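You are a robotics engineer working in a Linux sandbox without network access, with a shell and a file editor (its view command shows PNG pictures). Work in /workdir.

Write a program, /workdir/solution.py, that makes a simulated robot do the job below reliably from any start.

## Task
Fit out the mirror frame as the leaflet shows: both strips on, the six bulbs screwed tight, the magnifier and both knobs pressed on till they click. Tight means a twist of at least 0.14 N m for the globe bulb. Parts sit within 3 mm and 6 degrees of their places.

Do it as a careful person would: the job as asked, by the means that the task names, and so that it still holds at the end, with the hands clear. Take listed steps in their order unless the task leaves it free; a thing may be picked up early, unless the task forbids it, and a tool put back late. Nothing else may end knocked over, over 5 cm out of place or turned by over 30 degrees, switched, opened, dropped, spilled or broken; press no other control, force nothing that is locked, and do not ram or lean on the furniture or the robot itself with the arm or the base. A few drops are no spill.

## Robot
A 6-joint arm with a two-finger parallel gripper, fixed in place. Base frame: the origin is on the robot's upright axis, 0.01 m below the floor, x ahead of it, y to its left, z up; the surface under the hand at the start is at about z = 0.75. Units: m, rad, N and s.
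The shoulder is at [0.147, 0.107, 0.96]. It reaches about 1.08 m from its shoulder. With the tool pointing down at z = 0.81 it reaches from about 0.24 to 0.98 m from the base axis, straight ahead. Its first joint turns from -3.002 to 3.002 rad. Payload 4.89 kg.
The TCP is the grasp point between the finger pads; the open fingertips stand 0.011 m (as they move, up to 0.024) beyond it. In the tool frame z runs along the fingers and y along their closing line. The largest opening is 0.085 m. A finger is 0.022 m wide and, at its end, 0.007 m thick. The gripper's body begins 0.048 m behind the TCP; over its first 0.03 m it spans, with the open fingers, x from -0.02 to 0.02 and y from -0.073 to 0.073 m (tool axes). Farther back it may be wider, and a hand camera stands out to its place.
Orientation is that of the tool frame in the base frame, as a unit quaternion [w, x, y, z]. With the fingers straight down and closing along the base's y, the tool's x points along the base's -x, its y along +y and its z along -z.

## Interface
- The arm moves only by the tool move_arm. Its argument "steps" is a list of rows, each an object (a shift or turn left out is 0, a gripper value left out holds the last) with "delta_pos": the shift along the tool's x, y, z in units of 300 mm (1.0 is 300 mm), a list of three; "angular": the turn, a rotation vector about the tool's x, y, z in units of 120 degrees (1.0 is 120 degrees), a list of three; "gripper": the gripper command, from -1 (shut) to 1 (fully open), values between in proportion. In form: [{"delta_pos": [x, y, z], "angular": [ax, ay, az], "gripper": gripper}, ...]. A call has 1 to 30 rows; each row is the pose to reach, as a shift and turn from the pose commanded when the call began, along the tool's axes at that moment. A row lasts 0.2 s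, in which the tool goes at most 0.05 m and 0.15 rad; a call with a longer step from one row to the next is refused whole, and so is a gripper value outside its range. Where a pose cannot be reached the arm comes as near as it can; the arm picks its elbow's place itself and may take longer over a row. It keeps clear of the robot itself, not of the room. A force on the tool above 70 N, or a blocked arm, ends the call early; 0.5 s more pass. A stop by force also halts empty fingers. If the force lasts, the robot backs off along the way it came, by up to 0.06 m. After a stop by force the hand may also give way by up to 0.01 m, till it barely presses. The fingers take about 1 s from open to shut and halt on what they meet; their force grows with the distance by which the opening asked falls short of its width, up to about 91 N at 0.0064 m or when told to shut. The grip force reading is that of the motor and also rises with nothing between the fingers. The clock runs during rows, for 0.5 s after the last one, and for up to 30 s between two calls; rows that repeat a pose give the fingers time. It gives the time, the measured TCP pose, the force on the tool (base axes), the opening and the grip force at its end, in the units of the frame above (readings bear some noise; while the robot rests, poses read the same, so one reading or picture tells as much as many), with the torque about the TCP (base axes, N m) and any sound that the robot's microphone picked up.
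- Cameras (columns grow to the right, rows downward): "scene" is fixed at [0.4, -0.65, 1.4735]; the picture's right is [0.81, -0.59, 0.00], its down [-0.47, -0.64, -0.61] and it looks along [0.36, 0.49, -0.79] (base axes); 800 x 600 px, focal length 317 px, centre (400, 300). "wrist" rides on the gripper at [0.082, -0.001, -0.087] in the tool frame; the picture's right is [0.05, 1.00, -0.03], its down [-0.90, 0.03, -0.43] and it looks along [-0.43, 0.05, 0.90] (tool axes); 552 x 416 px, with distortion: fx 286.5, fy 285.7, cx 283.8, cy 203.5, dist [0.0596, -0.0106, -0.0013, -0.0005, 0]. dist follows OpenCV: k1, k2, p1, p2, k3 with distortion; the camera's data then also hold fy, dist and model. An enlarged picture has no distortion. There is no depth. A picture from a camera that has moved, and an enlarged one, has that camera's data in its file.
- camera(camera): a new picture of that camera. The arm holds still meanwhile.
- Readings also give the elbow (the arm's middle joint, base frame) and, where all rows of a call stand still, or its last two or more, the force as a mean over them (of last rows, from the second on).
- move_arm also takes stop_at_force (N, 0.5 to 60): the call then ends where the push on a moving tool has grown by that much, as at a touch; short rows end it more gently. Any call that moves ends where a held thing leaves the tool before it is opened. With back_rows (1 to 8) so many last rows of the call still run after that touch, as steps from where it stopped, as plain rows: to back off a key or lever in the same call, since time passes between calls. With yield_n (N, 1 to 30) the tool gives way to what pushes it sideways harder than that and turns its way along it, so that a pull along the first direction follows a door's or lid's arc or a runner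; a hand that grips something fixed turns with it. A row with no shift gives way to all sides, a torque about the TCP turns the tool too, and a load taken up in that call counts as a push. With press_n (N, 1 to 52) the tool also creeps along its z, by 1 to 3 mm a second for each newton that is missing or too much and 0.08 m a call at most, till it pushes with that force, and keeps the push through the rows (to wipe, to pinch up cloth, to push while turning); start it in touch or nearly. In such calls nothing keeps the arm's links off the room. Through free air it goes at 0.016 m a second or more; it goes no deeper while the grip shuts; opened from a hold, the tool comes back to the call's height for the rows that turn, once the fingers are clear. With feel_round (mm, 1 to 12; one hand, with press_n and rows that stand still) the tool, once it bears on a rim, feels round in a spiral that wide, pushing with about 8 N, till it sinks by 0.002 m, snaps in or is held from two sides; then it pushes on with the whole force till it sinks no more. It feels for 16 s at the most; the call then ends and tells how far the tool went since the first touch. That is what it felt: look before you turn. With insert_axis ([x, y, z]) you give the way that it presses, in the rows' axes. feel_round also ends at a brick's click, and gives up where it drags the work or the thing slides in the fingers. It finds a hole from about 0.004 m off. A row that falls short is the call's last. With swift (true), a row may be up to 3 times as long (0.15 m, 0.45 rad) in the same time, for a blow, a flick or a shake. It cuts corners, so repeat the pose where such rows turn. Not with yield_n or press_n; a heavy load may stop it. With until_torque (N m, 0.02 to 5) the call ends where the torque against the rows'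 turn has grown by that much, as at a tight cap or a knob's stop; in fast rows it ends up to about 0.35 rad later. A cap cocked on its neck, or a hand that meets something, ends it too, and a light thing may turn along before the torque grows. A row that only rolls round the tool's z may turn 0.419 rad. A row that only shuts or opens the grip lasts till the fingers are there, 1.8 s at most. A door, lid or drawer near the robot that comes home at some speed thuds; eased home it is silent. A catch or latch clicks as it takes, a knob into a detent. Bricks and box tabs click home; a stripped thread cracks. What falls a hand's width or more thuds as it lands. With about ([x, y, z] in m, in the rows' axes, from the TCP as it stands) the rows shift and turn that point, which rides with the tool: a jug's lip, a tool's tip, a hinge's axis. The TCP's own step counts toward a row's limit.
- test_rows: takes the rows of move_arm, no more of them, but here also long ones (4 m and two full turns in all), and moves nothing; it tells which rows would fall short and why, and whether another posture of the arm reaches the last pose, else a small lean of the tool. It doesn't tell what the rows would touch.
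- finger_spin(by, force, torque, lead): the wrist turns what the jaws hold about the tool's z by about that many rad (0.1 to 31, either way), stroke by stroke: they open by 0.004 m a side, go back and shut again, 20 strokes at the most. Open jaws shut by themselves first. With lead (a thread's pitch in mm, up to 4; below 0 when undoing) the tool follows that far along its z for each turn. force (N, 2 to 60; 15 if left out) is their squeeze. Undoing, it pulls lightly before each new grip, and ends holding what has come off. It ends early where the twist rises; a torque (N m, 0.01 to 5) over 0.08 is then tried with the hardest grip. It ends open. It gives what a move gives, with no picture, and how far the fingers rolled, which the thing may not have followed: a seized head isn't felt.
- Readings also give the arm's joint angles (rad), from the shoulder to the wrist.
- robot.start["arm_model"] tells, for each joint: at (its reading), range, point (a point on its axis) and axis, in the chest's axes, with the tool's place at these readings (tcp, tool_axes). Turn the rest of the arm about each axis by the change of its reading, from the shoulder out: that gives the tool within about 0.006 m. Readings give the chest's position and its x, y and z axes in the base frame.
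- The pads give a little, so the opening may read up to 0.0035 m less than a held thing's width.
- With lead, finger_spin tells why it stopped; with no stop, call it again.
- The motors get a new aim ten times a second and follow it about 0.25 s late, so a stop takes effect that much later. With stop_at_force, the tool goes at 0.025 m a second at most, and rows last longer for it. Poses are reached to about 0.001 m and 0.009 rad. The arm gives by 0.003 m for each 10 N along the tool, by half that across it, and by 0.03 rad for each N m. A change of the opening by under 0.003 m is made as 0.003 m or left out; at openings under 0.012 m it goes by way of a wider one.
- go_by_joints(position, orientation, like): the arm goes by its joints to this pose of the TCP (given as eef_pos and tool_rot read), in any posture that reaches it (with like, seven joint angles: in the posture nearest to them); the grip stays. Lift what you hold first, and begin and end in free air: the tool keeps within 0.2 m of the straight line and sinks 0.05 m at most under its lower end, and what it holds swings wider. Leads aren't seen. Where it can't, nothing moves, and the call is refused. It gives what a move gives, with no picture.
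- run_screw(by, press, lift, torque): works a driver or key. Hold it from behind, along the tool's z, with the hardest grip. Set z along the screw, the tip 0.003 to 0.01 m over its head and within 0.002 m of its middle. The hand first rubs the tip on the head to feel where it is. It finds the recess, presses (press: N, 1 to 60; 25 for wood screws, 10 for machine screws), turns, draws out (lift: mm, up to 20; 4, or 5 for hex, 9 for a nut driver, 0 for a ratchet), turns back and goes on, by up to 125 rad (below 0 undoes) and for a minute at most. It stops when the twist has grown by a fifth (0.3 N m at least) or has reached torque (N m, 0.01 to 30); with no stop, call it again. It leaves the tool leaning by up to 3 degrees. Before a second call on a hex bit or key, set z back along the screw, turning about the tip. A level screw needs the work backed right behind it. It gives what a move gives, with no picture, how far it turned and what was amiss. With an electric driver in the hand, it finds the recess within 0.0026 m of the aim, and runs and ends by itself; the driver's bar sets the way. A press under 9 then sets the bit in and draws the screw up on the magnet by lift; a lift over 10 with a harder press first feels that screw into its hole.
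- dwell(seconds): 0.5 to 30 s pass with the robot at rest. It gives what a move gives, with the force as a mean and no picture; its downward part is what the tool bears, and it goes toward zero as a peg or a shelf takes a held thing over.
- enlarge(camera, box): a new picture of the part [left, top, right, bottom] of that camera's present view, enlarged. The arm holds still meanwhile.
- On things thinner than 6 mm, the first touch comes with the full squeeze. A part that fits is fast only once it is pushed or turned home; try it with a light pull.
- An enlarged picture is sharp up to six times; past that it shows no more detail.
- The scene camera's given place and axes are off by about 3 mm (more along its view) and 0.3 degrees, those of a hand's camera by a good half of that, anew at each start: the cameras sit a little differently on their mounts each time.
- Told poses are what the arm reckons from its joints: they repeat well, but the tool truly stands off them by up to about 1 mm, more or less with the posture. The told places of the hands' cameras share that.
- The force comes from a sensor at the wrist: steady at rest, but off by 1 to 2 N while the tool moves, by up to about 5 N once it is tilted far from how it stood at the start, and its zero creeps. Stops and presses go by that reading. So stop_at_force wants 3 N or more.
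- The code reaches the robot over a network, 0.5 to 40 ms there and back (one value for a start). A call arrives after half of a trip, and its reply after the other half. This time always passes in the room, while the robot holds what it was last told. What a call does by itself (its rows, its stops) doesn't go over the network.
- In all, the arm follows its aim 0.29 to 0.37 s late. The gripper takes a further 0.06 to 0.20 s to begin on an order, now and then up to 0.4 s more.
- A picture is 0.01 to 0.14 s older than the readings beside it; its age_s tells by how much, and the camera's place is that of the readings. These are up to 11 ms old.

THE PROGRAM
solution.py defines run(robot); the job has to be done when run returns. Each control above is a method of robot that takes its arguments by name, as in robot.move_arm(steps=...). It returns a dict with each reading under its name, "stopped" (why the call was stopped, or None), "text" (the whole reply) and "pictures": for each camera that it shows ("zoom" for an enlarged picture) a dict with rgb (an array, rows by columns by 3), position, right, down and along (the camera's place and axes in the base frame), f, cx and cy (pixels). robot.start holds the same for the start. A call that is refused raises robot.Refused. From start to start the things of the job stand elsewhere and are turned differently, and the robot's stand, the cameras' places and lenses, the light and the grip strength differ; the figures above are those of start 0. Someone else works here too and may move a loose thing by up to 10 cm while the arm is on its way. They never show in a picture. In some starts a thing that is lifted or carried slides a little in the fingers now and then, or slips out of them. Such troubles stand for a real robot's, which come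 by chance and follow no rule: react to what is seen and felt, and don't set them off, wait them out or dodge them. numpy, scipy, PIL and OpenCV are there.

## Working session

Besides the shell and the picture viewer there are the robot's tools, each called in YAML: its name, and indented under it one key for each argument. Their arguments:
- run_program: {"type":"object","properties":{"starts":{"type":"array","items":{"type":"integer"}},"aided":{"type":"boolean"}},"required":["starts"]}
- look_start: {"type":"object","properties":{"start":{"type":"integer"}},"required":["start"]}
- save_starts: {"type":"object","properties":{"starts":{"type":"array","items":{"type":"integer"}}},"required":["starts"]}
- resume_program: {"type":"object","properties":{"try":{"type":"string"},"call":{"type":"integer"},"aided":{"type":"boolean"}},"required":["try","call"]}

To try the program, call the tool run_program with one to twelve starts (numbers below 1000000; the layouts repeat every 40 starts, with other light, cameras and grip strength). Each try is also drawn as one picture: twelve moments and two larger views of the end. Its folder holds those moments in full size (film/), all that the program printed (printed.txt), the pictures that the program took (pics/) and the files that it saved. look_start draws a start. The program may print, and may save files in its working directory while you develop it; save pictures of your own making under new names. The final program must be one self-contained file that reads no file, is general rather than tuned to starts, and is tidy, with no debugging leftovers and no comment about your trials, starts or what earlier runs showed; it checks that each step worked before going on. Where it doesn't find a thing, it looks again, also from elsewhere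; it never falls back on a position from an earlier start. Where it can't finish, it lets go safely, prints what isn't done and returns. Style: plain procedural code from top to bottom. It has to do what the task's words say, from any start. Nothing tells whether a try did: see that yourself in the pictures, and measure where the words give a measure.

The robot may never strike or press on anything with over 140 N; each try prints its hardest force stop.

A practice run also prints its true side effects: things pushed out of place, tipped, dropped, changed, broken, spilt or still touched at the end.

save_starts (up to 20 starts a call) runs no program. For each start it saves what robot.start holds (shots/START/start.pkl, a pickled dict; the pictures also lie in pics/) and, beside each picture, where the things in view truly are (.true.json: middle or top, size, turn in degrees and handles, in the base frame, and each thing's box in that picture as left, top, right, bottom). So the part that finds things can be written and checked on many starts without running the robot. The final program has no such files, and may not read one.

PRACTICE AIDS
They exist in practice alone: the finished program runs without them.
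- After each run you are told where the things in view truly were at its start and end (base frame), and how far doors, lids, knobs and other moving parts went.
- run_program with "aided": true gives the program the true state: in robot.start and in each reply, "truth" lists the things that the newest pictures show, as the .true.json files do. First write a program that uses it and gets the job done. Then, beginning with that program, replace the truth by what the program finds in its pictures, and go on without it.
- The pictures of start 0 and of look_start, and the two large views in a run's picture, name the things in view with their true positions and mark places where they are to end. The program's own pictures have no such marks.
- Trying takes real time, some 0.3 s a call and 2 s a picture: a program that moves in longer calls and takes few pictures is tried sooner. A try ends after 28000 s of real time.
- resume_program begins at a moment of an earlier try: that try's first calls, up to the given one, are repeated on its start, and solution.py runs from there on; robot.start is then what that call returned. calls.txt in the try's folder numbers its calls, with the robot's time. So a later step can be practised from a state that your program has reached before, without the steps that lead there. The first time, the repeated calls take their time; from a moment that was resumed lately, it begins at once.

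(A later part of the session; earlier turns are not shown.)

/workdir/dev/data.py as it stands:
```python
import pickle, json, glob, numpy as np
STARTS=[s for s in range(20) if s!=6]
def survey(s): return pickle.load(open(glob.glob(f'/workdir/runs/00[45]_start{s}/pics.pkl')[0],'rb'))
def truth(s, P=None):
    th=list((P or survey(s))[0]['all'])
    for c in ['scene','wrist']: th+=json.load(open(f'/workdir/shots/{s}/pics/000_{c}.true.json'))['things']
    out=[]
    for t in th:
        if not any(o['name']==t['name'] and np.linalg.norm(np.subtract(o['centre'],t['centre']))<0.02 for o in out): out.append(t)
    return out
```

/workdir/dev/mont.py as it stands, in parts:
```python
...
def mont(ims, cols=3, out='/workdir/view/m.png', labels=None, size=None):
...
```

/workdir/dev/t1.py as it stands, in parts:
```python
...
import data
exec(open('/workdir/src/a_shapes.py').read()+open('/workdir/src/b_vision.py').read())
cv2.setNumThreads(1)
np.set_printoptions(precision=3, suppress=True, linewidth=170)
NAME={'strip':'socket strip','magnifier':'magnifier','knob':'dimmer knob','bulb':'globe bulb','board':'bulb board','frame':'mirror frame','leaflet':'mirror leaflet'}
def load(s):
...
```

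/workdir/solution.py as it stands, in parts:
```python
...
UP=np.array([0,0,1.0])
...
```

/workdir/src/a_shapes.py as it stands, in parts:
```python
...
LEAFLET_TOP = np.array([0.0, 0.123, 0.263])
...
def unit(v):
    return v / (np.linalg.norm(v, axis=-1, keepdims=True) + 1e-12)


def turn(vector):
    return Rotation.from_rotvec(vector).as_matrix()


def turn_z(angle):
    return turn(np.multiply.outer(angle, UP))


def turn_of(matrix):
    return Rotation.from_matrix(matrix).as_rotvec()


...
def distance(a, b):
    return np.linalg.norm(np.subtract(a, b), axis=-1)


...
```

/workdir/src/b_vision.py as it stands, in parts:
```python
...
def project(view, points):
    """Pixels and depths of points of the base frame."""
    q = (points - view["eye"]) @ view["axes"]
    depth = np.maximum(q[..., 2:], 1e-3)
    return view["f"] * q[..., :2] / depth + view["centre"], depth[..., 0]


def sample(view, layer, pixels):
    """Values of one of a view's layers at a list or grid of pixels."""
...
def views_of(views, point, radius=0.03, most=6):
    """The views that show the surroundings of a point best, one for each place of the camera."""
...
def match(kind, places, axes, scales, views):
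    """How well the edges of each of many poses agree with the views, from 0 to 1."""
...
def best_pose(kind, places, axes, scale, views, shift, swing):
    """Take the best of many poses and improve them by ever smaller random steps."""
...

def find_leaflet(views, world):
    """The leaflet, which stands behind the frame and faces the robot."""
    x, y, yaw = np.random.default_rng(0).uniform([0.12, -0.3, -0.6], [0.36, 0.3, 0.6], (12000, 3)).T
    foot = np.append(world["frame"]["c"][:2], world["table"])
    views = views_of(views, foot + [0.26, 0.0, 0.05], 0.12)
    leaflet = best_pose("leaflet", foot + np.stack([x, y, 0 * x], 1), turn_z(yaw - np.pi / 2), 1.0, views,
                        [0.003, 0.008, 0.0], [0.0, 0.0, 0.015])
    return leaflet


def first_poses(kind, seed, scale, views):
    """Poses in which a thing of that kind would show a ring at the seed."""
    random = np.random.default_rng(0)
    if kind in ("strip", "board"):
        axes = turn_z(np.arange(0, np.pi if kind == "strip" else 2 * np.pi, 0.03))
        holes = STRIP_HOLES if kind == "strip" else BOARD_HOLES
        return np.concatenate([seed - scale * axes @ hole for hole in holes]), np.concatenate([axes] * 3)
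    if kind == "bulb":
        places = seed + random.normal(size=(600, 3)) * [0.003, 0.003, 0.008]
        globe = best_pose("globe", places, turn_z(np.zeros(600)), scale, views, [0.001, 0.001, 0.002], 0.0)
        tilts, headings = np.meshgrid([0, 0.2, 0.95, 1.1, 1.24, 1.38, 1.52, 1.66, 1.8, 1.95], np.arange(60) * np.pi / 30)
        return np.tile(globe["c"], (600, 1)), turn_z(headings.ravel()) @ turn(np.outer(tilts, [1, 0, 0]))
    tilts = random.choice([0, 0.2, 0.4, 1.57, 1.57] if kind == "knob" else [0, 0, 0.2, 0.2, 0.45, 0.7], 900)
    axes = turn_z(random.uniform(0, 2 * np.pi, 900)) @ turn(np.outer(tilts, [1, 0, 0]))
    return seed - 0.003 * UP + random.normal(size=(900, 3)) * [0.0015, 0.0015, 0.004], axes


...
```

```bash
cd /workdir && cat dev/base.py dev/e4.py dev/e6.py dev/mont.py
```

```text
import pickle, time
import numpy as np, cv2
from scipy.spatial.transform import Rotation as Rot
np.set_printoptions(precision=4, suppress=True, linewidth=150)
S = {}
DOWN = np.diag([-1.0, 1.0, -1.0])
def rz(a): return Rot.from_rotvec([0, 0, a]).as_matrix()
def rv(v): return Rot.from_rotvec(v).as_matrix()
def note(r, show=False):
    if "eef_pos" in r:
        S["p"] = np.array(r["eef_pos"], float)
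        w, x, y, z = r["tool_rot"]
        S["R"] = Rot.from_quat([x, y, z, w]).as_matrix()
        S["r"] = r
    if r.get("truth"): S["truth"] = r["truth"]
    if show:
        print("   >>", " | ".join(l for l in r["text"].split("\n") if not l.startswith(("chest", "elbow"))), "| stopped:", r["stopped"], list(r.get("pictures", {})))
    return r
def init(robot):
    S["robot"] = robot; note(robot.start); S["pics"] = []
def row(p, R, g=None):
    d = {"delta_pos": (S["R"].T @ (p - S["p"]) / 0.3).tolist(),
         "angular": (Rot.from_matrix(S["R"].T @ R).as_rotvec() / np.radians(120)).tolist()}
    if g is not None: d["gripper"] = float(np.clip(g / 0.085 * 2 - 1, -1, 1))
    return d
def go(p=None, R=None, g=None, step=0.04, hold=0, show=False, **kw):
    p = S["p"] if p is None else np.array(p, float); R = S["R"] if R is None else R
    w = Rot.from_matrix(S["R"].T @ R).as_rotvec()
    n = int(max(1, np.ceil(np.linalg.norm(p - S["p"]) / step), np.ceil(np.linalg.norm(w) / 0.13)))
    n = min(n, 30 - hold)
    rows = [row(S["p"] + (p - S["p"]) * k / n, S["R"] @ rv(w * k / n), g) for k in range(1, n + 1)]
    rows += [rows[-1]] * hold
    r = note(S["robot"].move_arm(steps=rows, **kw), show)
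    if show: print("      err mm", (S["p"] - p) * 1000, "rad", Rot.from_matrix(S["R"] @ R.T).as_rotvec())
    return r
def grip(g, show=False):
    return note(S["robot"].move_arm(steps=[{"gripper": float(np.clip(g / 0.085 * 2 - 1, -1, 1))}]), show)
def snap(tag, cam="wrist", box=None):
    r = S["robot"].camera(camera=cam) if box is None else S["robot"].enlarge(camera=cam, box=[int(b) for b in box])
    note(r)
    pic = dict(r["pictures"]["zoom" if box is not None else cam]); pic.update(tag=tag, p=S["p"], R=S["R"], truth=r.get("truth"), cam=cam, width=S["r"]["gripper_width"])
    S["pics"].append(pic)
    return pic
def save():
    pickle.dump(S["pics"], open("pics.pkl", "wb"))
def camR(pic): return np.array([pic["right"], pic["down"], pic["along"]]).T
def project(pic, P):
    q = (np.atleast_2d(P) - pic["position"]) @ camR(pic)
    x, y = q[:, 0] / q[:, 2], q[:, 1] / q[:, 2]
    if "dist" in pic:
        k1, k2, p1, p2, k3 = pic["dist"]; r2 = x * x + y * y; k = 1 + r2 * (k1 + r2 * (k2 + r2 * k3))
        x, y = x * k + 2 * p1 * x * y + p2 * (r2 + 2 * x * x), y * k + p1 * (r2 + 2 * y * y) + 2 * p2 * x * y
    return np.stack([pic["f"] * x + pic["cx"], pic.get("fy", pic["f"]) * y + pic["cy"]], 1)
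def wrist_now():
    if "mount" not in S:
        w = S["robot"].camera(camera="wrist")["pictures"]["wrist"]
        S["mount"] = (S["R"].T @ (w["position"] - S["p"]), S["R"].T @ camR(w), w)
    t, C, w = S["mount"]; C = S["R"] @ C
    return dict(w, position=S["p"] + S["R"] @ t, right=C[:, 0], down=C[:, 1], along=C[:, 2])
def zoom_on(tag, P, z):
    u, v = project(wrist_now(), P)[0]; w, h = 552 / z, 416 / z
    u = np.clip(u, w / 2, 552 - w / 2); v = np.clip(v, h / 2, 416 - h / 2)
    return snap(tag, "wrist", [u - w / 2, v - h / 2, u + w / 2, v + h / 2])
def tip(w): return 0.011 + 0.057 * (np.sqrt(1 - (w / 0.114 - 0.103) ** 2) - 0.767)
def brief(r, tag=""):
    skip=("chest","elbow","joint","tool_rot")
    print(tag, "|".join(l for l in r["text"].split("\n") if not l.startswith(skip)).replace("gripper_",""), "| stopped:", r["stopped"])
def fmodel(x,v):
    E=np.vstack([circle([a*.12,b*.078,.0106],.0071) for a in(-1,1) for b in(-1,0,1)]+[rect(-.0898,.0898,-.0518,.1147,.0008,24),rect(-.15,.15,-.125,.125,0,24)])
    R=rz(x[3]); P=E[:,:3]*x[4]@R.T+x[:3]; T=E[:,3:]@R.T
    ok=np.ones(len(P),bool); ok[-96:]=(np.cross(T,UP)*(v['pos']-P)).sum(1)[-96:]<0
    q=(P-v['pos'])@v['R']; ok&=q[:,1]/q[:,2]<0.12
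    q=(q-x[5:8])@rv(x[8:11])
    return q@v['R'].T+v['pos'],T,ok
def calib(c,yaw):
    V=[]
    for a,t,d in((0,0,.34),(0,-.5,.34),(1.5,0,.3),(1.5,.4,.3),(2.8,0,.3),(0.7,0,.22),(-1.5,0,.3),(-1.5,.4,.3)):
        R=rz(a)@rv([0,t,0])@DOWN; wrist_now(); m,C,_=S["mount"]
        ray=R@C@unit(np.array([0,-.28,1]))
        go(c-ray*d-R@m,R,hold=3)
        V.append(make_view(snap("cal","wrist",[80,0,472,295])))
    sl=[.01,.01,.01,.05,.03]+[.002,.002,.004]+[.003]*3
    x,q=fit(fmodel,[*c,yaw,1.025]+[0]*6,V,[.005,.004,.003,.002,.002,.001,.001],sl)
    print("cal",q,fit.rms,x*1000,fit.sd*1000)
    return x
def press(n,rows=5,**kw):
    return note(S["robot"].move_arm(steps=[{}]*rows,press_n=n,**kw))
def run(robot):
    init(robot)
    x=calib(np.array([0.721,0.148,0.775]),np.radians(-99.5)); s=x[4]
    F=lambda *a: x[:3]+rz(x[3])@np.array(a)*s
    # strip
    R=rz(np.radians(-1.1))@DOWN
    go([.711,-.088,.9],R,g=.06); go([.711,-.088,.758+tip(.043)],R); brief(grip(.038),"strip"); go([.711,-.088,.86]); snap("strip held")
    R=rz(x[3]+np.pi/2)@DOWN; P=F(.12,0,0)+[0,0,.002+tip(.043)]
    go(P+[0,0,.05],R); go(P+[0,0,.02],R,hold=2); go(P+[0,0,.018],R,hold=2); snap("strip over")
    brief(go(P-[0,0,.003],R,step=.002,stop_at_force=5),"down"); print(P); brief(press(15),"press"); grip(.06); go(P+[0,0,.1]); snap("strip on")
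    for tag,c,zt,w,yaw,Q in (("mag",[0.649,-0.152],0.765,0.053,np.radians(-10),F(0,-.088,0)),("knob",[0.513,-0.24],0.756,0.027,0,F(-.06,-.088,0))):
        R=rz(yaw+np.pi/2*(tag=="mag"))@DOWN
        go([*c,0.87],R,g=w+0.016); go([*c,zt+tip(w)],R,hold=2); go([*c,zt+tip(w)],R); brief(grip(w-0.005),tag); go([*c,.88])
        snap(tag,"wrist",[184,200,368,338])
        P=Q+[0,0,tip(w)]
        go(P+[0,0,.06],R); go(P+[0,0,.026],R,hold=2); go(P+[0,0,.024],R,hold=2); print(P)
        brief(go(P+[0,0,.001],R,step=.002,stop_at_force=4),"down")
        brief(press(10),"p10"); brief(press(20),"p20"); snap(tag,"wrist",[184,200,368,338])
        grip(w+.012); go(P+[0,0,.04]); grip(0); 
        brief(go(P+[0,0,.001],R,step=.002,stop_at_force=4),"down")
        brief(press(30),"p30"); brief(press(50),"p50"); brief(press(5,10),"p5"); go(P+[0,0,.08]); grip(.085); snap(tag+" on")
    go([0.804,0.445,0.92],DOWN,g=0.07); go([0.804,0.445,0.812],hold=2); go([0.804,0.445,0.812]); brief(grip(0.042),"bulb"); go([0.804,0.445,0.93]); snap("bulb","wrist",[184,200,368,338])
    P=F(.12,.078,.012+.0525); go(P+[0,0,.06],DOWN); go(P+[0,0,.01],DOWN,hold=2); go(P+[0,0,.008],DOWN,hold=2); print(P)
    brief(go(P-[0,0,.02],DOWN,step=.002,stop_at_force=4),"down")
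    u,v=bproject(robot.start["pictures"]["scene"],P-[0,0,.03])[0]; box=[u-30,v-22,u+30,v+23]
    snap("in","scene",box); grip(.06); robot.dwell(seconds=2); print([t for t in snap("free","scene",box)["truth"] if t["name"]=="globe bulb"])
    save()
def roll(a,step,**kw):
    n=int(np.ceil(abs(a)/step))
    return note(S["robot"].move_arm(steps=[{"angular":[0,0,a*k/n/np.radians(120)]} for k in range(1,n+1)],**kw))
def run(robot):
    init(robot)
    def state():
        t=snap("x","scene",[340,200,420,260])["truth"]
        print([(q["centre"],q["yaw"],q["tilt"]) for q in t if q["name"] in("globe bulb","mirror frame") and abs(q["centre"][1]-.08)<.1])
    def b(r): print(r["t"],r["eef_pos"],r["ft_force"],r["ft_torque"],r["gripper_force"],r["joint angles"][6],(r["stopped"] or "")[:60],r.get("heard"))
    j=lambda: S["r"]["joint angles"][6]
    for a in (5.5,5.5,4.6):
        t0=time.time()
        roll(-2.8-j(),.41); b(grip(.042)); b(roll(a,.4,press_n=3,until_torque=.1)); state(); print(time.time()-t0)
        if a>5: grip(.056)
    for k in range(24):
        r=roll(.05,.05); print(r["ft_force"],r["ft_torque"][2],j(),r.get("heard"))
        if abs(r["ft_torque"][2])>.1: state()
    grip(.056); go(S["p"]+[0,0,.1]); state()
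import sys, pickle, numpy as np, cv2
def mont(ims, cols=3, out='/workdir/view/m.png', labels=None, size=None):
    if size: ims=[cv2.resize(i,size,interpolation=cv2.INTER_AREA) for i in ims]
    ims=[np.dstack([i]*3) if i.ndim==2 else i for i in ims]
    h=max(i.shape[0] for i in ims); w=max(i.shape[1] for i in ims)
    rows=-(-len(ims)//cols); m=np.zeros((rows*h,cols*w,3),np.uint8)
    for k,i in enumerate(ims):
        y,x=k//cols*h,k%cols*w
        m[y:y+i.shape[0],x:x+i.shape[1]]=np.clip(i,0,255)
        if labels: cv2.putText(m,str(labels[k]),(x+4,y+16),0,0.5,(255,255,0),1)
    cv2.imwrite(out,m[...,::-1])
if __name__=='__main__':
    P=pickle.load(open(sys.argv[1],'rb'))
    idx=[int(a) for a in sys.argv[3:]] or range(len(P))
    mont([P[i]['rgb'] for i in idx],int(sys.argv[2]),labels=[f"{i} {P[i].get('tag')}" for i in idx])
```

View /workdir/start0/pics/000_scene.png

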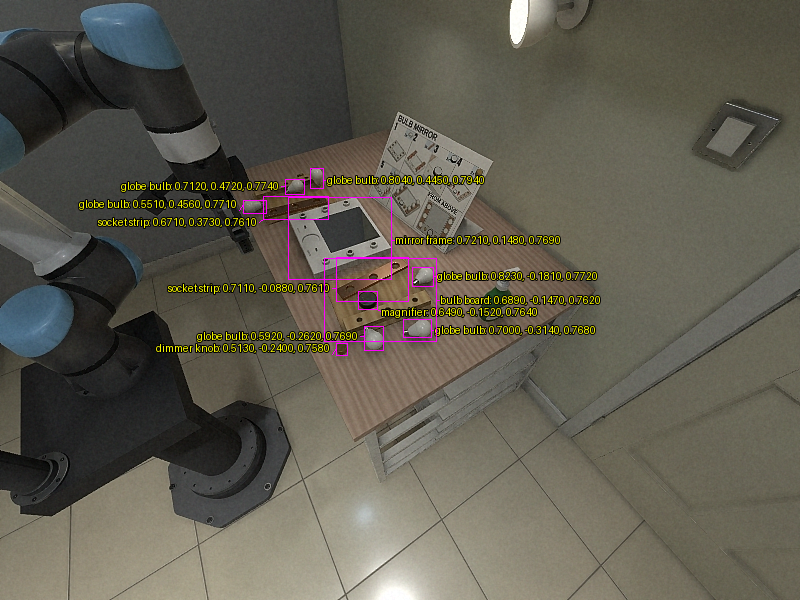

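```bash
cd /workdir && export OMP_NUM_THREADS=1 OPENBLAS_NUM_THREADS=1 && cat > dev/t3.py <<'E'
exec(open('/workdir/dev/t1.py').read().split("if __name__")[0])
from mont import mont
ims=[];labs=[]
for s in data.STARTS:
    res=pickle.load(open(f'/workdir/dev/cand{s}.pkl','rb')); T=data.truth(s); V=None
    for q in T:
        if q['name']!='globe bulb': continue
        C=[t for t in res['bulb'] if distance(t['c'],q['centre'])<.035]
        t=C[0] if C else None
        if t is None or t['e']>.006 or abs(t['dt'])>9:
            print(s,np.array(q['centre']),q['tilt'],q['yaw'], 'table',round(res['world']['table'],3), None if t is None else (round(t['e']*1000),round(t['dt']),round(t['share'],2)))
            V=V or load(s)[0]
            for v in views_of(V,np.array(q['centre']))[:2]:
                u=project(v,np.array([q['centre']]))[0][0]; r=int(.06*v['f']/distance(v['eye'],q['centre']))
                im=cv2.getRectSubPix(v['rgb'],(2*r,2*r),tuple(u)); ims.append(im); labs.append(f"{s} t{q['tilt']:.0f}")
mont(ims,8,labels=labs,size=(160,160))
E
python3 dev/t3.py
```

```text
0 [0.804 0.445 0.794] 0 36.0 table 0.746 None
0 [ 0.823 -0.181  0.772] 90 96.0 table 0.746 (19, -79, np.float64(0.6))
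2 [ 0.81  -0.203  0.768] 76 -98.0 table 0.745 (19, -51, np.float64(0.7))
5 [0.718 0.582 0.79 ] 0 -124.0 table 0.741 (12, 43, np.float64(0.74))
7 [0.345 0.617 0.765] 71 141.0 table 0.748 None
7 [ 0.519 -0.221  0.773] 101 -176.0 table 0.748 (26, -83, np.float64(0.55))
8 [0.748 0.6   0.789] 0 -10.0 table 0.739 (12, 47, np.float64(0.78))
8 [ 0.855 -0.166  0.759] 71 70.0 table 0.739 (6, 12, np.float64(0.69))
9 [ 0.563 -0.144  0.781] 0 157.0 table 0.731 (3, 11, np.float64(0.83))
11 [ 0.382 -0.329  0.757] 79 1.0 table 0.739 None
11 [ 0.457 -0.387  0.755] 71 -104.0 table 0.739 None
11 [ 0.532 -0.343  0.782] 0 -53.0 table 0.739 (6, 24, np.float64(0.75))
12 [0.812 0.436 0.774] 0 -44.0 table 0.726 (12, 50, np.float64(0.67))
13 [ 0.614 -0.052  0.78 ] 0 -155.0 table 0.732 (2, 10, np.float64(0.72))
14 [0.676 0.649 0.784] 0 108.0 table 0.735 (12, 43, np.float64(0.78))
15 [0.785 0.559 0.789] 0 50.0 table 0.744 (13, 51, np.float64(0.66))
16 [0.623 0.571 0.779] 0 -62.0 table 0.734 (7, 27, np.float64(0.79))
17 [0.269 0.676 0.765] 71 153.0 table 0.745 None
17 [0.495 0.655 0.794] 0 -93.0 table 0.745 (15, 20, np.float64(0.43))
18 [0.751 0.555 0.787] 0 -173.0 table 0.741 (6, 23, np.float64(0.77))
18 [ 0.816 -0.165  0.763] 87 -140.0 table 0.741 (6, -25, np.float64(0.65))
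19 [0.786 0.438 0.776] 0 -1.0 table 0.732 (3, 13, np.float64(0.72))
19 [ 0.572 -0.286  0.776] 0 99.0 table 0.732 (5, 22, np.float64(0.81))
```

View /workdir/view/m.png

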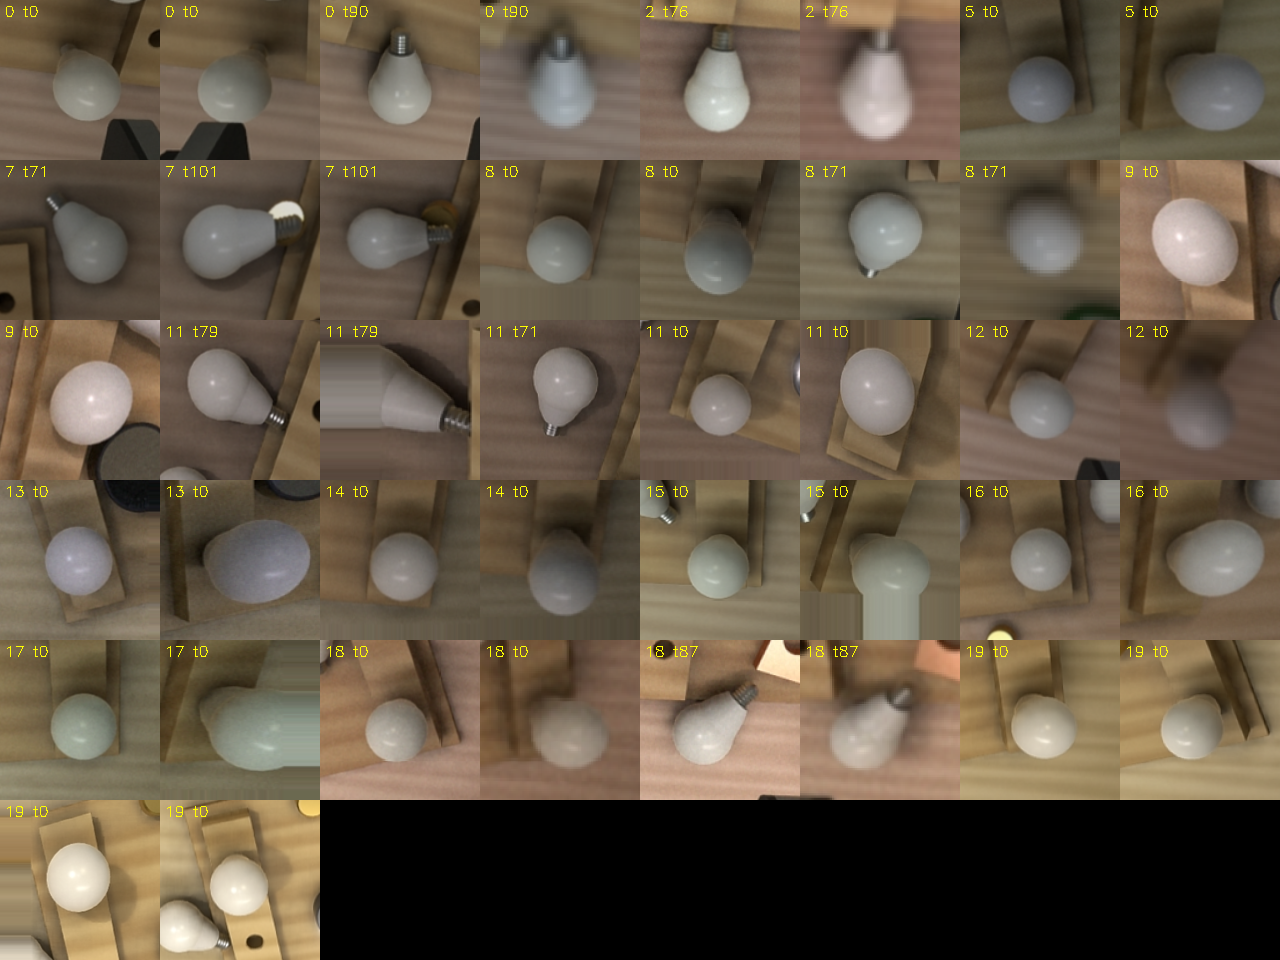

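```bash
cd /workdir && export OMP_NUM_THREADS=1 OPENBLAS_NUM_THREADS=1 && cat > dev/t3.py <<'E'
exec(open('/workdir/dev/t1.py').read().split("if __name__")[0])
from mont import mont
ims=[];labs=[]
for s in data.STARTS:
    V,T=load(s)
    L=[q for q in T if q['name']=='mirror leaflet'][0]; F=[q for q in T if q['name']=='mirror frame'][0]
    R=turn_z(np.radians(L['yaw'])); 
    if (R@[0,1,0])[0]<0: R=turn_z(np.radians(L['yaw']+180))
    c=np.array(L['centre'])-R@[0,.0965,.1325]
    a,b=np.meshgrid(np.linspace(-.21,.21,320),np.linspace(1,0,220))
    G=c+a[...,None]*R[:,0]+b[...,None]*(R@LEAFLET_TOP)
    out=np.zeros(G.shape,np.uint8); best=np.zeros(G.shape[:2])
    n=unit(np.cross(R[:,0],R@LEAFLET_TOP))
    for v in V:
        px,d=project(v,G); w=sample(v,'clear',px)*v['f']/d*abs(unit(v['eye']-G)@n)
        im=cv2.remap(v['rgb'],px.astype(np.float32),None,cv2.INTER_LINEAR)
        m=w>best; out[m]=im[m]; best[m]=w[m]
    ims.append(out); labs.append(s)
    parts=[q for q in T if q['name'] in ('socket strip','magnifier','dimmer knob','globe bulb')]
    cl=[q for q in T if q['name'] not in NAME.values()]
    print(s,np.subtract(L['centre'],F['centre'])[:2],L['yaw'],'|',' '.join(f"{q['name'][:8]}:{np.round(np.subtract(q['centre'],F['centre'])[:2],2)},r{max(q['size'][:2])/2:.2f},h{q['size'][2]:.2f},d{min(distance(q['centre'][:2],p['centre'][:2]) for p in parts)-max(q['size'][:2])/2:.2f}" for q in cl))
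mont(ims,4,labels=labs)
E
python3 dev/t3.py
```

```text
Traceback (most recent call last):
  File "/workdir/dev/t3.py", line 6, in <module>
    L=[q for q in T if q['name']=='mirror leaflet'][0]; F=[q for q in T if q['name']=='mirror frame'][0]
      ~~~~~~~~~~~~~~~~~~~~~~~~~~~~~~~~~~~~~~~~~~~~~^^^
IndexError: list index out of range
```

View /workdir/view/m.png

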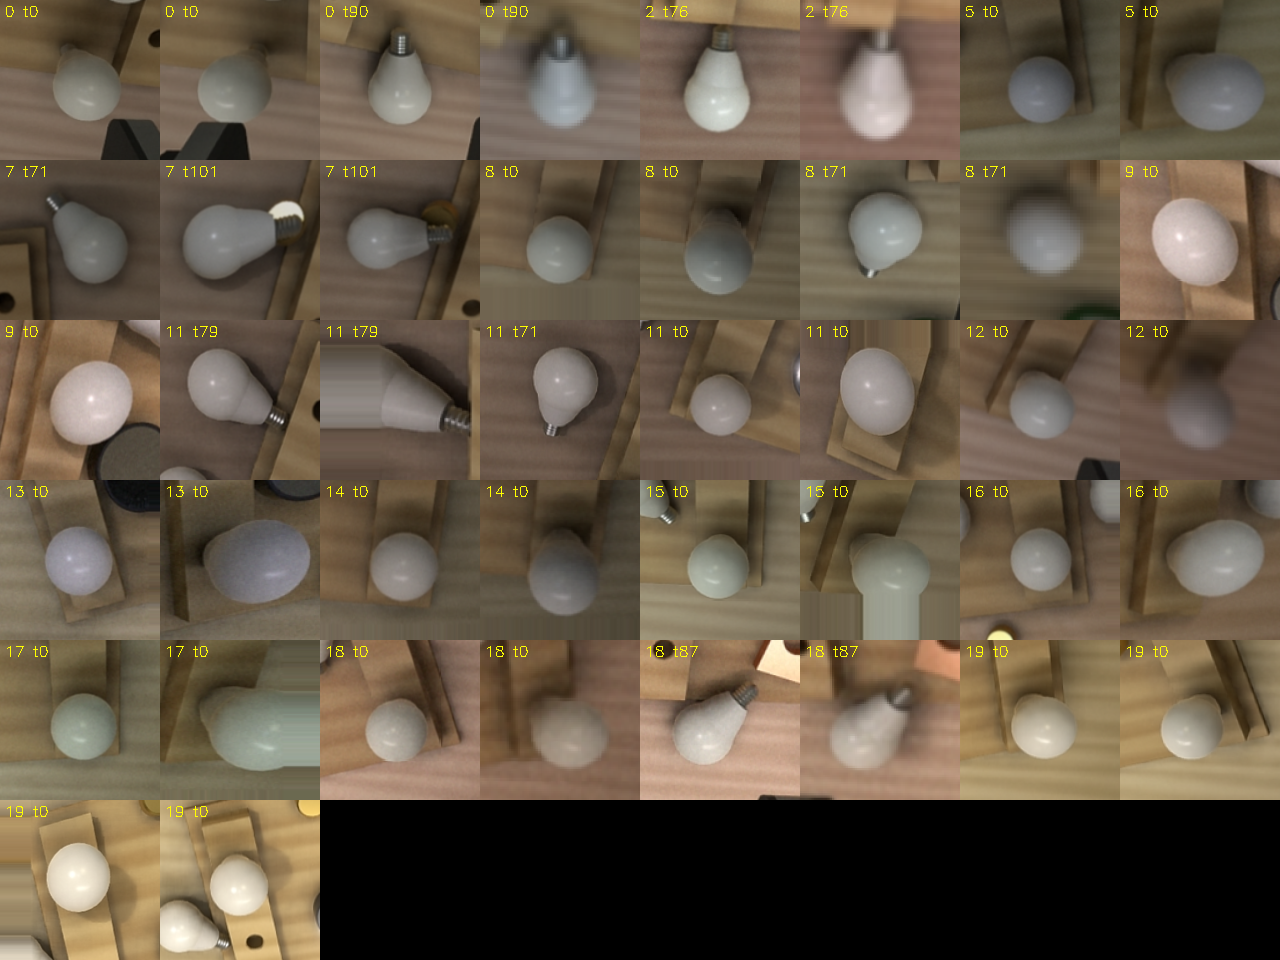

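```bash
cd /workdir && export OMP_NUM_THREADS=1 OPENBLAS_NUM_THREADS=1 && python3 - <<'E'
s=open('src/b_vision.py').read()
a=s.index('def find_leaflet'); b=s.index('def first_poses')
s=s[:a]+'''def find_leaflet(views, world):
    """The leaflet, which stands behind the frame: first the line of its foot, then its place along that."""
    behind, yaw = (grid.ravel() for grid in np.meshgrid(np.arange(0.1, 0.4, 0.002), np.arange(-0.6, 0.6, 0.015)))
    middle = np.append(world["frame"]["c"][:2], world["table"])
    views = views_of(views, middle + [0.26, 0.0, 0.05], 0.12)
    places, axes = middle + np.outer(behind, [1, 0, 0]), turn_z(yaw - np.pi / 2)
    best = np.repeat(np.argsort(-match("leaflet", places, axes, 1.0, views))[:40], 200)
    places = places[best] + axes[best, :, 0] * np.tile(np.linspace(-0.25, 0.25, 200), 40)[:, None]
    return best_pose("leaflet", places, axes[best], 1.0, views, [0.002, 0.002, 0.0], [0.0, 0.0, 0.01])


'''+s[b:]
open('src/b_vision.py','w').write(s)
s=open('dev/t3.py').read()
a=s.index("    L=[q"); b=s.index("    a,b=np.mesh")
s=s[:a]+'''    res=pickle.load(open(f'/workdir/dev/cand{s}.pkl','rb')); t0=time.time(); l=find_leaflet(V,res['world']); R,c=l['R'],l['c']
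    F=[q for q in T if q['name']=='mirror frame'][0]; L={'centre':c,'yaw':f"{np.degrees(turn_of(R)[2])+90:.0f} sc{l['score']:.2f} e{min(99,distance(err(l,T)[0],res['e0'])*1000):.0f} t{time.time()-t0:.0f}"}
'''+s[b:]
open('dev/t3.py','w').write(s)
E
python3 dev/t3.py
```

```text
0 [ 0.225 -0.068] 3 sc0.48 e99 t0 | soap dis:[ 0.19 -0.53],r0.04,h0.17,d0.18
1 [ 0.214 -0.067] 0 sc0.53 e3 t0 | 
2 [0.215 0.051] -9 sc0.45 e3 t0 | micellar:[0.14 0.56],r0.02,h0.14,d0.20
3 [ 0.196 -0.01 ] -3 sc0.37 e3 t0 | soap dis:[ 0.14 -0.5 ],r0.04,h0.17,d0.15 water ju:[0.28 0.48],r0.07,h0.17,d0.09
4 [0.236 0.051] -16 sc0.63 e2 t0 | soap dis:[ 0.27 -0.32],r0.04,h0.17,d0.12
5 [0.181 0.199] 12 sc0.33 e99 t0 | water ju:[ 0.3  -0.45],r0.07,h0.17,d0.14
7 [0.242 0.033] -1 sc0.62 e1 t0 | 
8 [0.23  0.147] 3 sc0.35 e99 t0 | 
9 [0.228 0.055] -18 sc0.47 e4 t0 | micellar:[ 0.22 -0.42],r0.02,h0.14,d0.12 soap dis:[ 0.21 -0.27],r0.04,h0.17,d0.09
10 [ 0.185 -0.174] 7 sc0.46 e1 t0 | soap dis:[0.05 0.52],r0.04,h0.17,d0.12
11 [ 0.214 -0.05 ] -12 sc0.53 e18 t0 | ribbed b:[ 0.12 -0.36],r0.04,h0.15,d0.14 soap dis:[0.18 0.53],r0.04,h0.17,d0.19
12 [0.183 0.007] -16 sc0.44 e99 t0 | 
13 [ 0.261 -0.032] 8 sc0.67 e2 t0 | water ju:[0.27 0.49],r0.07,h0.17,d0.12
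14 [ 0.214 -0.016] 6 sc0.45 e13 t0 | water ju:[0.18 0.52],r0.07,h0.17,d0.14
15 [0.211 0.096] -15 sc0.34 e99 t0 | micellar:[-0.11 -0.55],r0.02,h0.14,d0.15 soap dis:[ 0.08 -0.57],r0.04,h0.17,d0.12
16 [ 0.224 -0.007] 5 sc0.50 e2 t0 | micellar:[0.17 0.3 ],r0.02,h0.14,d0.10
17 [0.207 0.028] 17 sc0.61 e1 t0 | soap dis:[ 0.36 -0.36],r0.04,h0.17,d0.15 ribbed b:[0.2  0.54],r0.04,h0.15,d0.16
18 [0.246 0.091] -7 sc0.40 e99 t0 | micellar:[ 0.16 -0.55],r0.02,h0.14,d0.18
19 [ 0.226 -0.003] 6 sc0.34 e99 t0 | micellar:[-0.1  -0.56],r0.02,h0.14,d0.14 soap dis:[ 0.17 -0.31],r0.04,h0.17,d0.16
```

View /workdir/view/m.png

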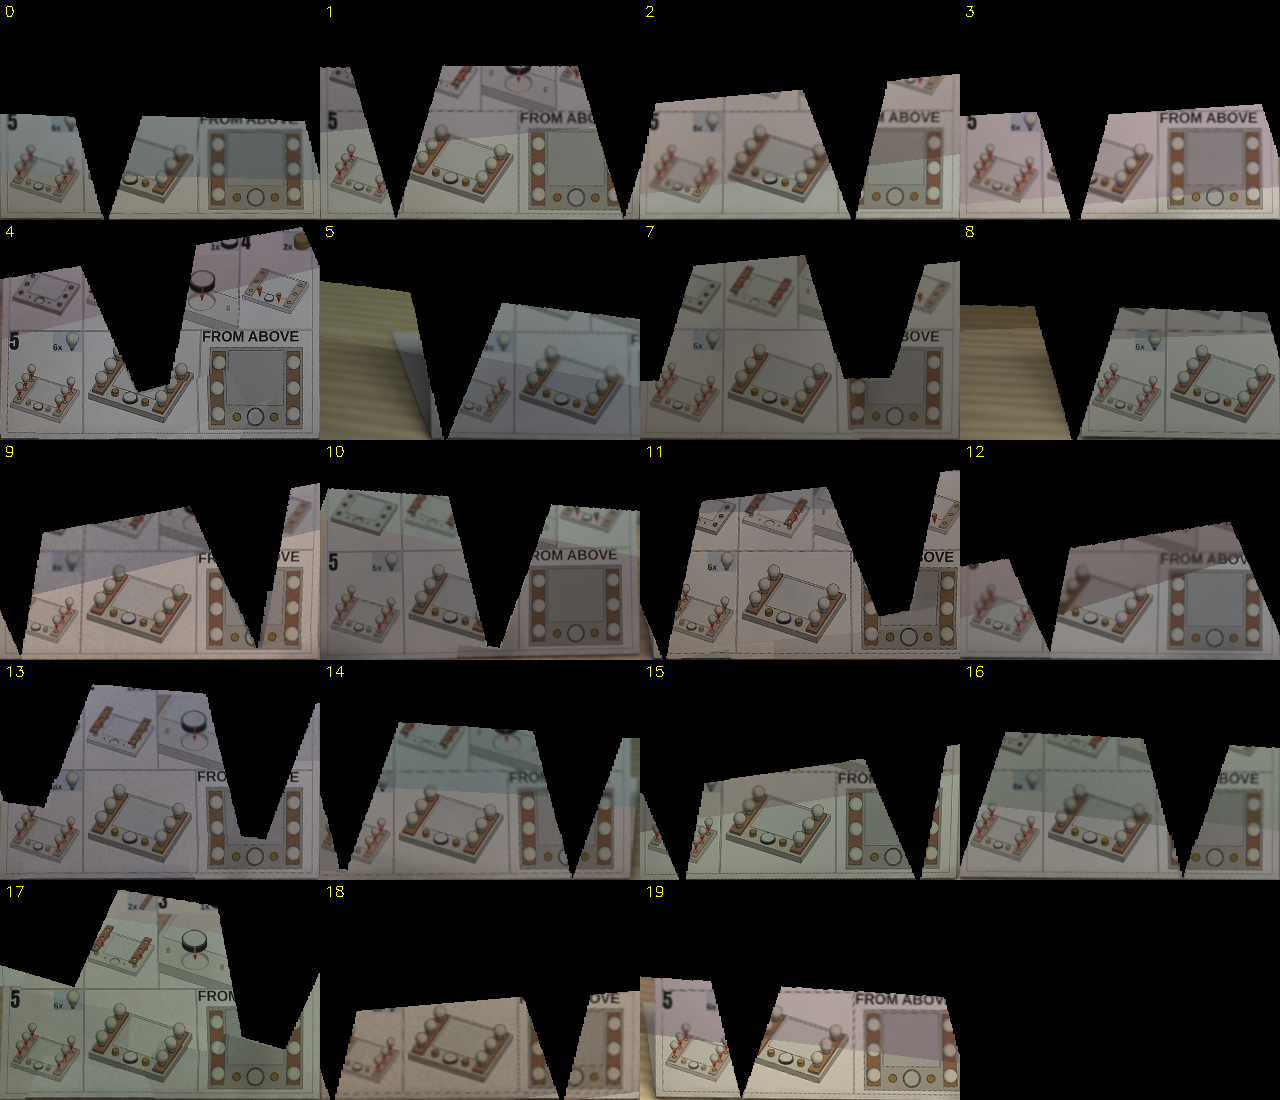

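```bash
cd /workdir && export OMP_NUM_THREADS=1 OPENBLAS_NUM_THREADS=1
cat > src/c_arm.py <<'E'
# ---------------------------------------------------------------- the arm

SHOULDER = np.array([0.06, 0.0, 0.96])  # on the axis of the first joint
OPEN = 0.085


def fingertip(width):
    """How far the fingertips stand beyond the TCP at an opening."""
    return 0.011 + 0.057 * (np.sqrt(1 - (width / 0.114 - 0.103) ** 2) - 0.767)


def wrist_for(places, alongs):
    """For tool places and z axes: the wrist's middle, the normal of the arm's plane, the way to the forearm."""
    wrist = places - 0.242 * alongs
    x, y = (wrist - SHOULDER)[..., 0], (wrist - SHOULDER)[..., 1]
    heading = np.arctan2(y, x) - np.arcsin(0.134 / np.maximum(np.hypot(x, y), 0.14))
    side = np.stack([-np.sin(heading), np.cos(heading), 0 * heading], -1)
    return wrist, side, unit(np.cross(side, alongs))


def roll_for(places, axes):
    """The angle of the last joint."""
    back = wrist_for(places, axes[..., 2])[2]
    return np.arctan2(-(back * axes[..., 1]).sum(-1), (back * axes[..., 0]).sum(-1))


def axes_for(places, alongs, rolls):
    """The tool's axes at given angles of the last joint."""
    back = wrist_for(places, alongs)[2]
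    return np.stack([back, np.cross(alongs, back), alongs], -1) @ turn_z(rolls)


def within_reach(places, alongs):
    """The nearest places at the same heights at which the arm is neither stretched nor folded up."""
    for _ in range(3):
        wrist, side, back = wrist_for(places, alongs)
        joint = wrist + 0.1 * back - SHOULDER
        out = (joint * np.cross(side, UP)).sum(-1, keepdims=True)
        most = np.sqrt(np.maximum(0.812 ** 2 - joint[..., 2:] ** 2, 0.1))
        places = places + (np.clip(out, 0.14, most) - out) * unit((wrist - SHOULDER) * [1, 1, 0])
    return places


def path(*poses):
    """Places and axes, a row apart, through the poses; the last joint never passes its stop."""
    places, axes = map(np.array, zip(*poses))
    corners = np.column_stack([places, axes[..., 2], roll_for(places, axes)])
    fine = np.vstack([np.linspace(a, b, 400) for a, b in zip(corners, corners[1:])])
    places = within_reach(fine[:, :3], unit(fine[:, 3:6]))
    axes = axes_for(places, unit(fine[:, 3:6]), fine[:, 6])
    turns = np.linalg.norm(turn_of(axes[1:] @ axes[:-1].transpose(0, 2, 1)), axis=1)
    rows = np.cumsum(np.maximum(distance(places[1:], places[:-1]) / 0.04, turns / 0.125) + 1e-9)
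    picks = np.searchsorted(rows, np.linspace(0, rows[-1], int(rows[-1]) + 2)[1:]) + 1
    return places[picks], axes[picks]


E
cat > dev/e8.py <<'E'
import pickle
def run(robot):
    r=robot.start; w,x,y,z=r["tool_rot"]; p0=np.array(r["eef_pos"]); R0=Rotation.from_quat([x,y,z,w]).as_matrix()
    print(roll_for(p0,R0),r["joint angles"])
    g=np.random.default_rng(1); out=[]
    for k in range(500):
        a=g.uniform(-.9,1.2); rad=g.choice([g.uniform(.25,.55),g.uniform(.25,.95)])
        p=np.array([.06+rad*np.cos(a),rad*np.sin(a),g.uniform(.76,1.0)])
        zz=turn_z(g.uniform(0,6.28))@turn([g.uniform(0,1.1),0,0])@-UP
        p=within_reach(p,zz); R=axes_for(p,zz,g.uniform(-2.95,2.95))
        P,A=path((p0,R0),(p,R)); i=np.unique(np.linspace(0,len(P)-1,14).astype(int))
        rows=[{"delta_pos":((q-p0)@R0/.3).tolist(),"angular":(turn_of(R0.T@B)/np.radians(120)).tolist()} for q,B in zip(P[i],A[i])]
        try: t=robot.test_rows(steps=rows)
        except robot.Refused as e: t={"text":"REF "+str(e)}
        out.append((p,R,t["text"]))
        if k==0: print(t)
    pickle.dump(out,open("reach.pkl","wb"))
E
cat src/*.py dev/e8.py > solution.py
python3 - <<'E'
import pickle,numpy as np,sys
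sys.path.insert(0,'dev'); import data
rel=[]
for s in data.STARTS:
    r=pickle.load(open(f'shots/{s}/start.pkl','rb'))
    if s<8: print(r['eef_pos'],r['chest position'],r['tool_rot'])
    T=data.truth(s); F=[q for q in T if q['name']=='mirror frame'][0]
    rel+=[np.subtract(q['centre'],F['centre']) for q in T if q['name'] in ('socket strip','magnifier','dimmer knob','globe bulb')]
print(np.percentile(rel,[0,2,10,50,90,98,100],axis=0).round(2).T, np.percentile(np.abs(rel)[:,1],[0,5,50]))
print({k:v for k,v in r['pictures']['wrist'].items() if k!='rgb'})
P=data.survey(0)
for p in P[:4]: print({k:(v.shape if k=='rgb' else v) for k,v in p.items() if k in('rgb','f','cx','cy','along','position')})
E
```

```text
[0.4243, -0.1223, 1.102] [-0.0001, -0.0001, 0.96] [0.0, 0.0, 1.0, -0.001]
[0.316, 0.3058, 1.0365] [0.0002, 0.0, 0.9599] [0.0, 0.0, 1.0, 0.0]
[0.3804, 0.5091, 1.014] [-0.0001, -0.0001, 0.96] [0.0, 0.001, 1.0, 0.0]
[0.2594, 0.4547, 1.0598] [0.0002, -0.0, 0.96] [0.0, -0.001, 1.0, 0.0]
[0.375, 0.2959, 1.0791] [0.0, 0.0002, 0.96] [-0.001, 0.0, 1.0, 0.0]
[0.4408, -0.0961, 1.0118] [-0.0, -0.0, 0.96] [0.0, 0.0, 1.0, 0.0]
[0.5004, 0.2948, 1.0611] [0.0, 0.0001, 0.9599] [0.0, 0.001, 1.0, 0.001]
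[[-0.25 -0.23 -0.16 -0.04  0.1   0.17  0.21]
 [-0.48 -0.43 -0.4  -0.22  0.39  0.43  0.49]
 [-0.01 -0.01 -0.01 -0.    0.01  0.03  0.03]] [0.143 0.214 0.315]
{'position': array([0.2532, 0.2962, 1.0627]), 'right': array([ 0.0865,  0.9961, -0.0207]), 'down': array([ 0.9058, -0.0699,  0.418 ]), 'along': array([ 0.415 , -0.0548, -0.9082]), 'f': 282.6, 'cx': 268.5, 'cy': 201.9, 'fy': 282.8, 'dist': array([ 0.0166,  0.0049, -0.0012,  0.0013,  0.    ]), 'model': 'radial', 'age_s': 0.045}
{'position': array([ 0.3374, -0.3009,  1.1854]), 'along': array([ 0.4253,  0.047 , -0.9038]), 'f': 286.5, 'cx': 283.8, 'cy': 203.5, 'rgb': (416, 552, 3)}
{'position': array([ 0.3374, -0.3008,  1.1854]), 'along': array([ 0.4253,  0.047 , -0.9038]), 'f': 561.4, 'cx': 535.6, 'cy': 388.6, 'rgb': (417, 552, 3)}
{'position': array([ 0.3374, -0.3008,  1.1854]), 'along': array([ 0.4253,  0.0469, -0.9038]), 'f': 561.6, 'cx': 44.4, 'cy': 388.6, 'rgb': (417, 552, 3)}
{'position': array([ 0.3374, -0.3008,  1.1854]), 'along': array([ 0.4253,  0.0469, -0.9038]), 'f': 551.4, 'cx': 290.1, 'cy': 197.8, 'rgb': (417, 552, 3)}
```

run_program:
  starts: [0]
  aided: true

```text
start 0: the program ran to its end; ended at 10 s after 500 calls; force stops 0; side effects: none; picture: runs/011_start0/film.png
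truly, at the start (base frame, m): mirror frame middle [0.721, 0.148, 0.769], turned -100.0 degrees; socket strip middle [0.671, 0.373, 0.761], turned 77.0 degrees; socket strip middle [0.711, -0.088, 0.761], turned 89.0 degrees; globe bulb middle [0.551, 0.456, 0.771], turned -102.0 degrees; globe bulb middle [0.712, 0.472, 0.774], turned 155.0 degrees; globe bulb middle [0.804, 0.445, 0.794], turned 36.0 degrees; globe bulb middle [0.592, -0.262, 0.769], turned 31.0 degrees; globe bulb middle [0.7, -0.314, 0.768], turned 150.0 degrees; globe bulb middle [0.823, -0.181, 0.772], turned 96.0 degrees; dimmer knob middle [0.513, -0.24, 0.758], turned -128.0 degrees; magnifier middle [0.649, -0.152, 0.764], turned -12.0 degrees; bulb board middle [0.689, -0.147, 0.762], turned -102.0 degrees
truly, at the end (base frame, m): mirror frame middle [0.721, 0.148, 0.769], turned -100.0 degrees; socket strip middle [0.671, 0.373, 0.761], turned 77.0 degrees; socket strip middle [0.711, -0.088, 0.761], turned 89.0 degrees; globe bulb middle [0.551, 0.456, 0.771], turned -102.0 degrees; globe bulb middle [0.712, 0.472, 0.774], turned 155.0 degrees; globe bulb middle [0.804, 0.445, 0.794], turned 36.0 degrees; globe bulb middle [0.592, -0.262, 0.769], turned 31.0 degrees; globe bulb middle [0.7, -0.314, 0.768], turned 150.0 degrees; globe bulb middle [0.823, -0.181, 0.772], turned 96.0 degrees; dimmer knob middle [0.513, -0.24, 0.758], turned -128.0 degrees; magnifier middle [0.649, -0.152, 0.764], turned -12.0 degrees; bulb board middle [0.689, -0.147, 0.762], turned -102.0 degrees
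-0.679032738507392 [-0.679, -0.314, 0.0, 1.937, 1.623, 1.571, -0.681]
{'stopped': None, 'text': 'every row is in reach', 'every row is in reach': '', 'truth': [{'name': 'mirror frame', 'centre': [0.721, 0.148, 0.769], 'size': [0.308, 0.257, 0.038], 'yaw': -100.0, 'tilt': 0, 'foot_top_z': [0.75, 0.788]}, {'name': 'socket strip', 'centre': [0.671, 0.373, 0.761], 'size': [0.043, 0.23, 0.011], 'yaw': 77.0, 'tilt': 0, 'foot_top_z': [0.756, 0.767]}, {'name': 'socket strip', 'centre': [0.711, -0.088, 0.761], 'size': [0.043, 0.23, 0.011], 'yaw': 89.0, 'tilt': 0, 'foot_top_z': [0.756, 0.767]}, {'name': 'globe bulb', 'centre': [0.551, 0.456, 0.771], 'size': [0.046, 0.046, 0.077], 'yaw': -102.0, 'tilt': 85, 'foot_top_z': [0.739, 0.802]}, {'name': 'globe bulb', 'centre': [0.712, 0.472, 0.774], 'size': [0.046, 0.046, 0.077], 'yaw': 155.0, 'tilt': 71, 'foot_top_z': [0.738, 0.809]}, {'name': 'globe bulb', 'centre': [0.804, 0.445, 0.794], 'size': [0.046, 0.046, 0.077], 'yaw': 36.0, 'tilt': 0, 'foot_top_z': [0.756, 0.833]}, {'name': 'globe bulb', 'centre': [0.592, -0.262, 0.769], 'size': [0.046, 0.046, 0.077], 'yaw': 31.0, 'tilt': 79, 'foot_top_z': [0.734, 0.804]}, {'name': 'globe bulb', 'centre': [0.7, -0.314, 0.768], 'size': [0.046, 0.046, 0.077], 'yaw': 150.0, 'tilt': 71, 'foot_top_z': [0.733, 0.802]}, {'name': 'globe bulb', 'centre': [0.823, -0.181, 0.772], 'size': [0.046, 0.046, 0.077], 'yaw': 96.0, 'tilt': 90, 'foot_top_z': [0.739, 0.804]}, {'name': 'dimmer knob', 'centre': [0.513, -0.24, 0.758], 'size': [0.027, 0.027, 0.017], 'yaw': -128.0, 'tilt': 0, 'foot_top_z': [0.75, 0.767]}, {'name': 'magnifier', 'centre': [0.649, -0.152, 0.764], 'size': [0.053, 0.053, 0.017], 'yaw': -12.0, 'tilt': 0, 'foot_top_z': [0.756, 0.773]}, {'name': 'bulb board', 'centre': [0.689, -0.147, 0.762], 'size':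 [0.215, 0.267, 0.026], 'yaw': -102.0, 'tilt': 0, 'foot_top_z': [0.75, 0.775]}], 'pictures': {}}
```

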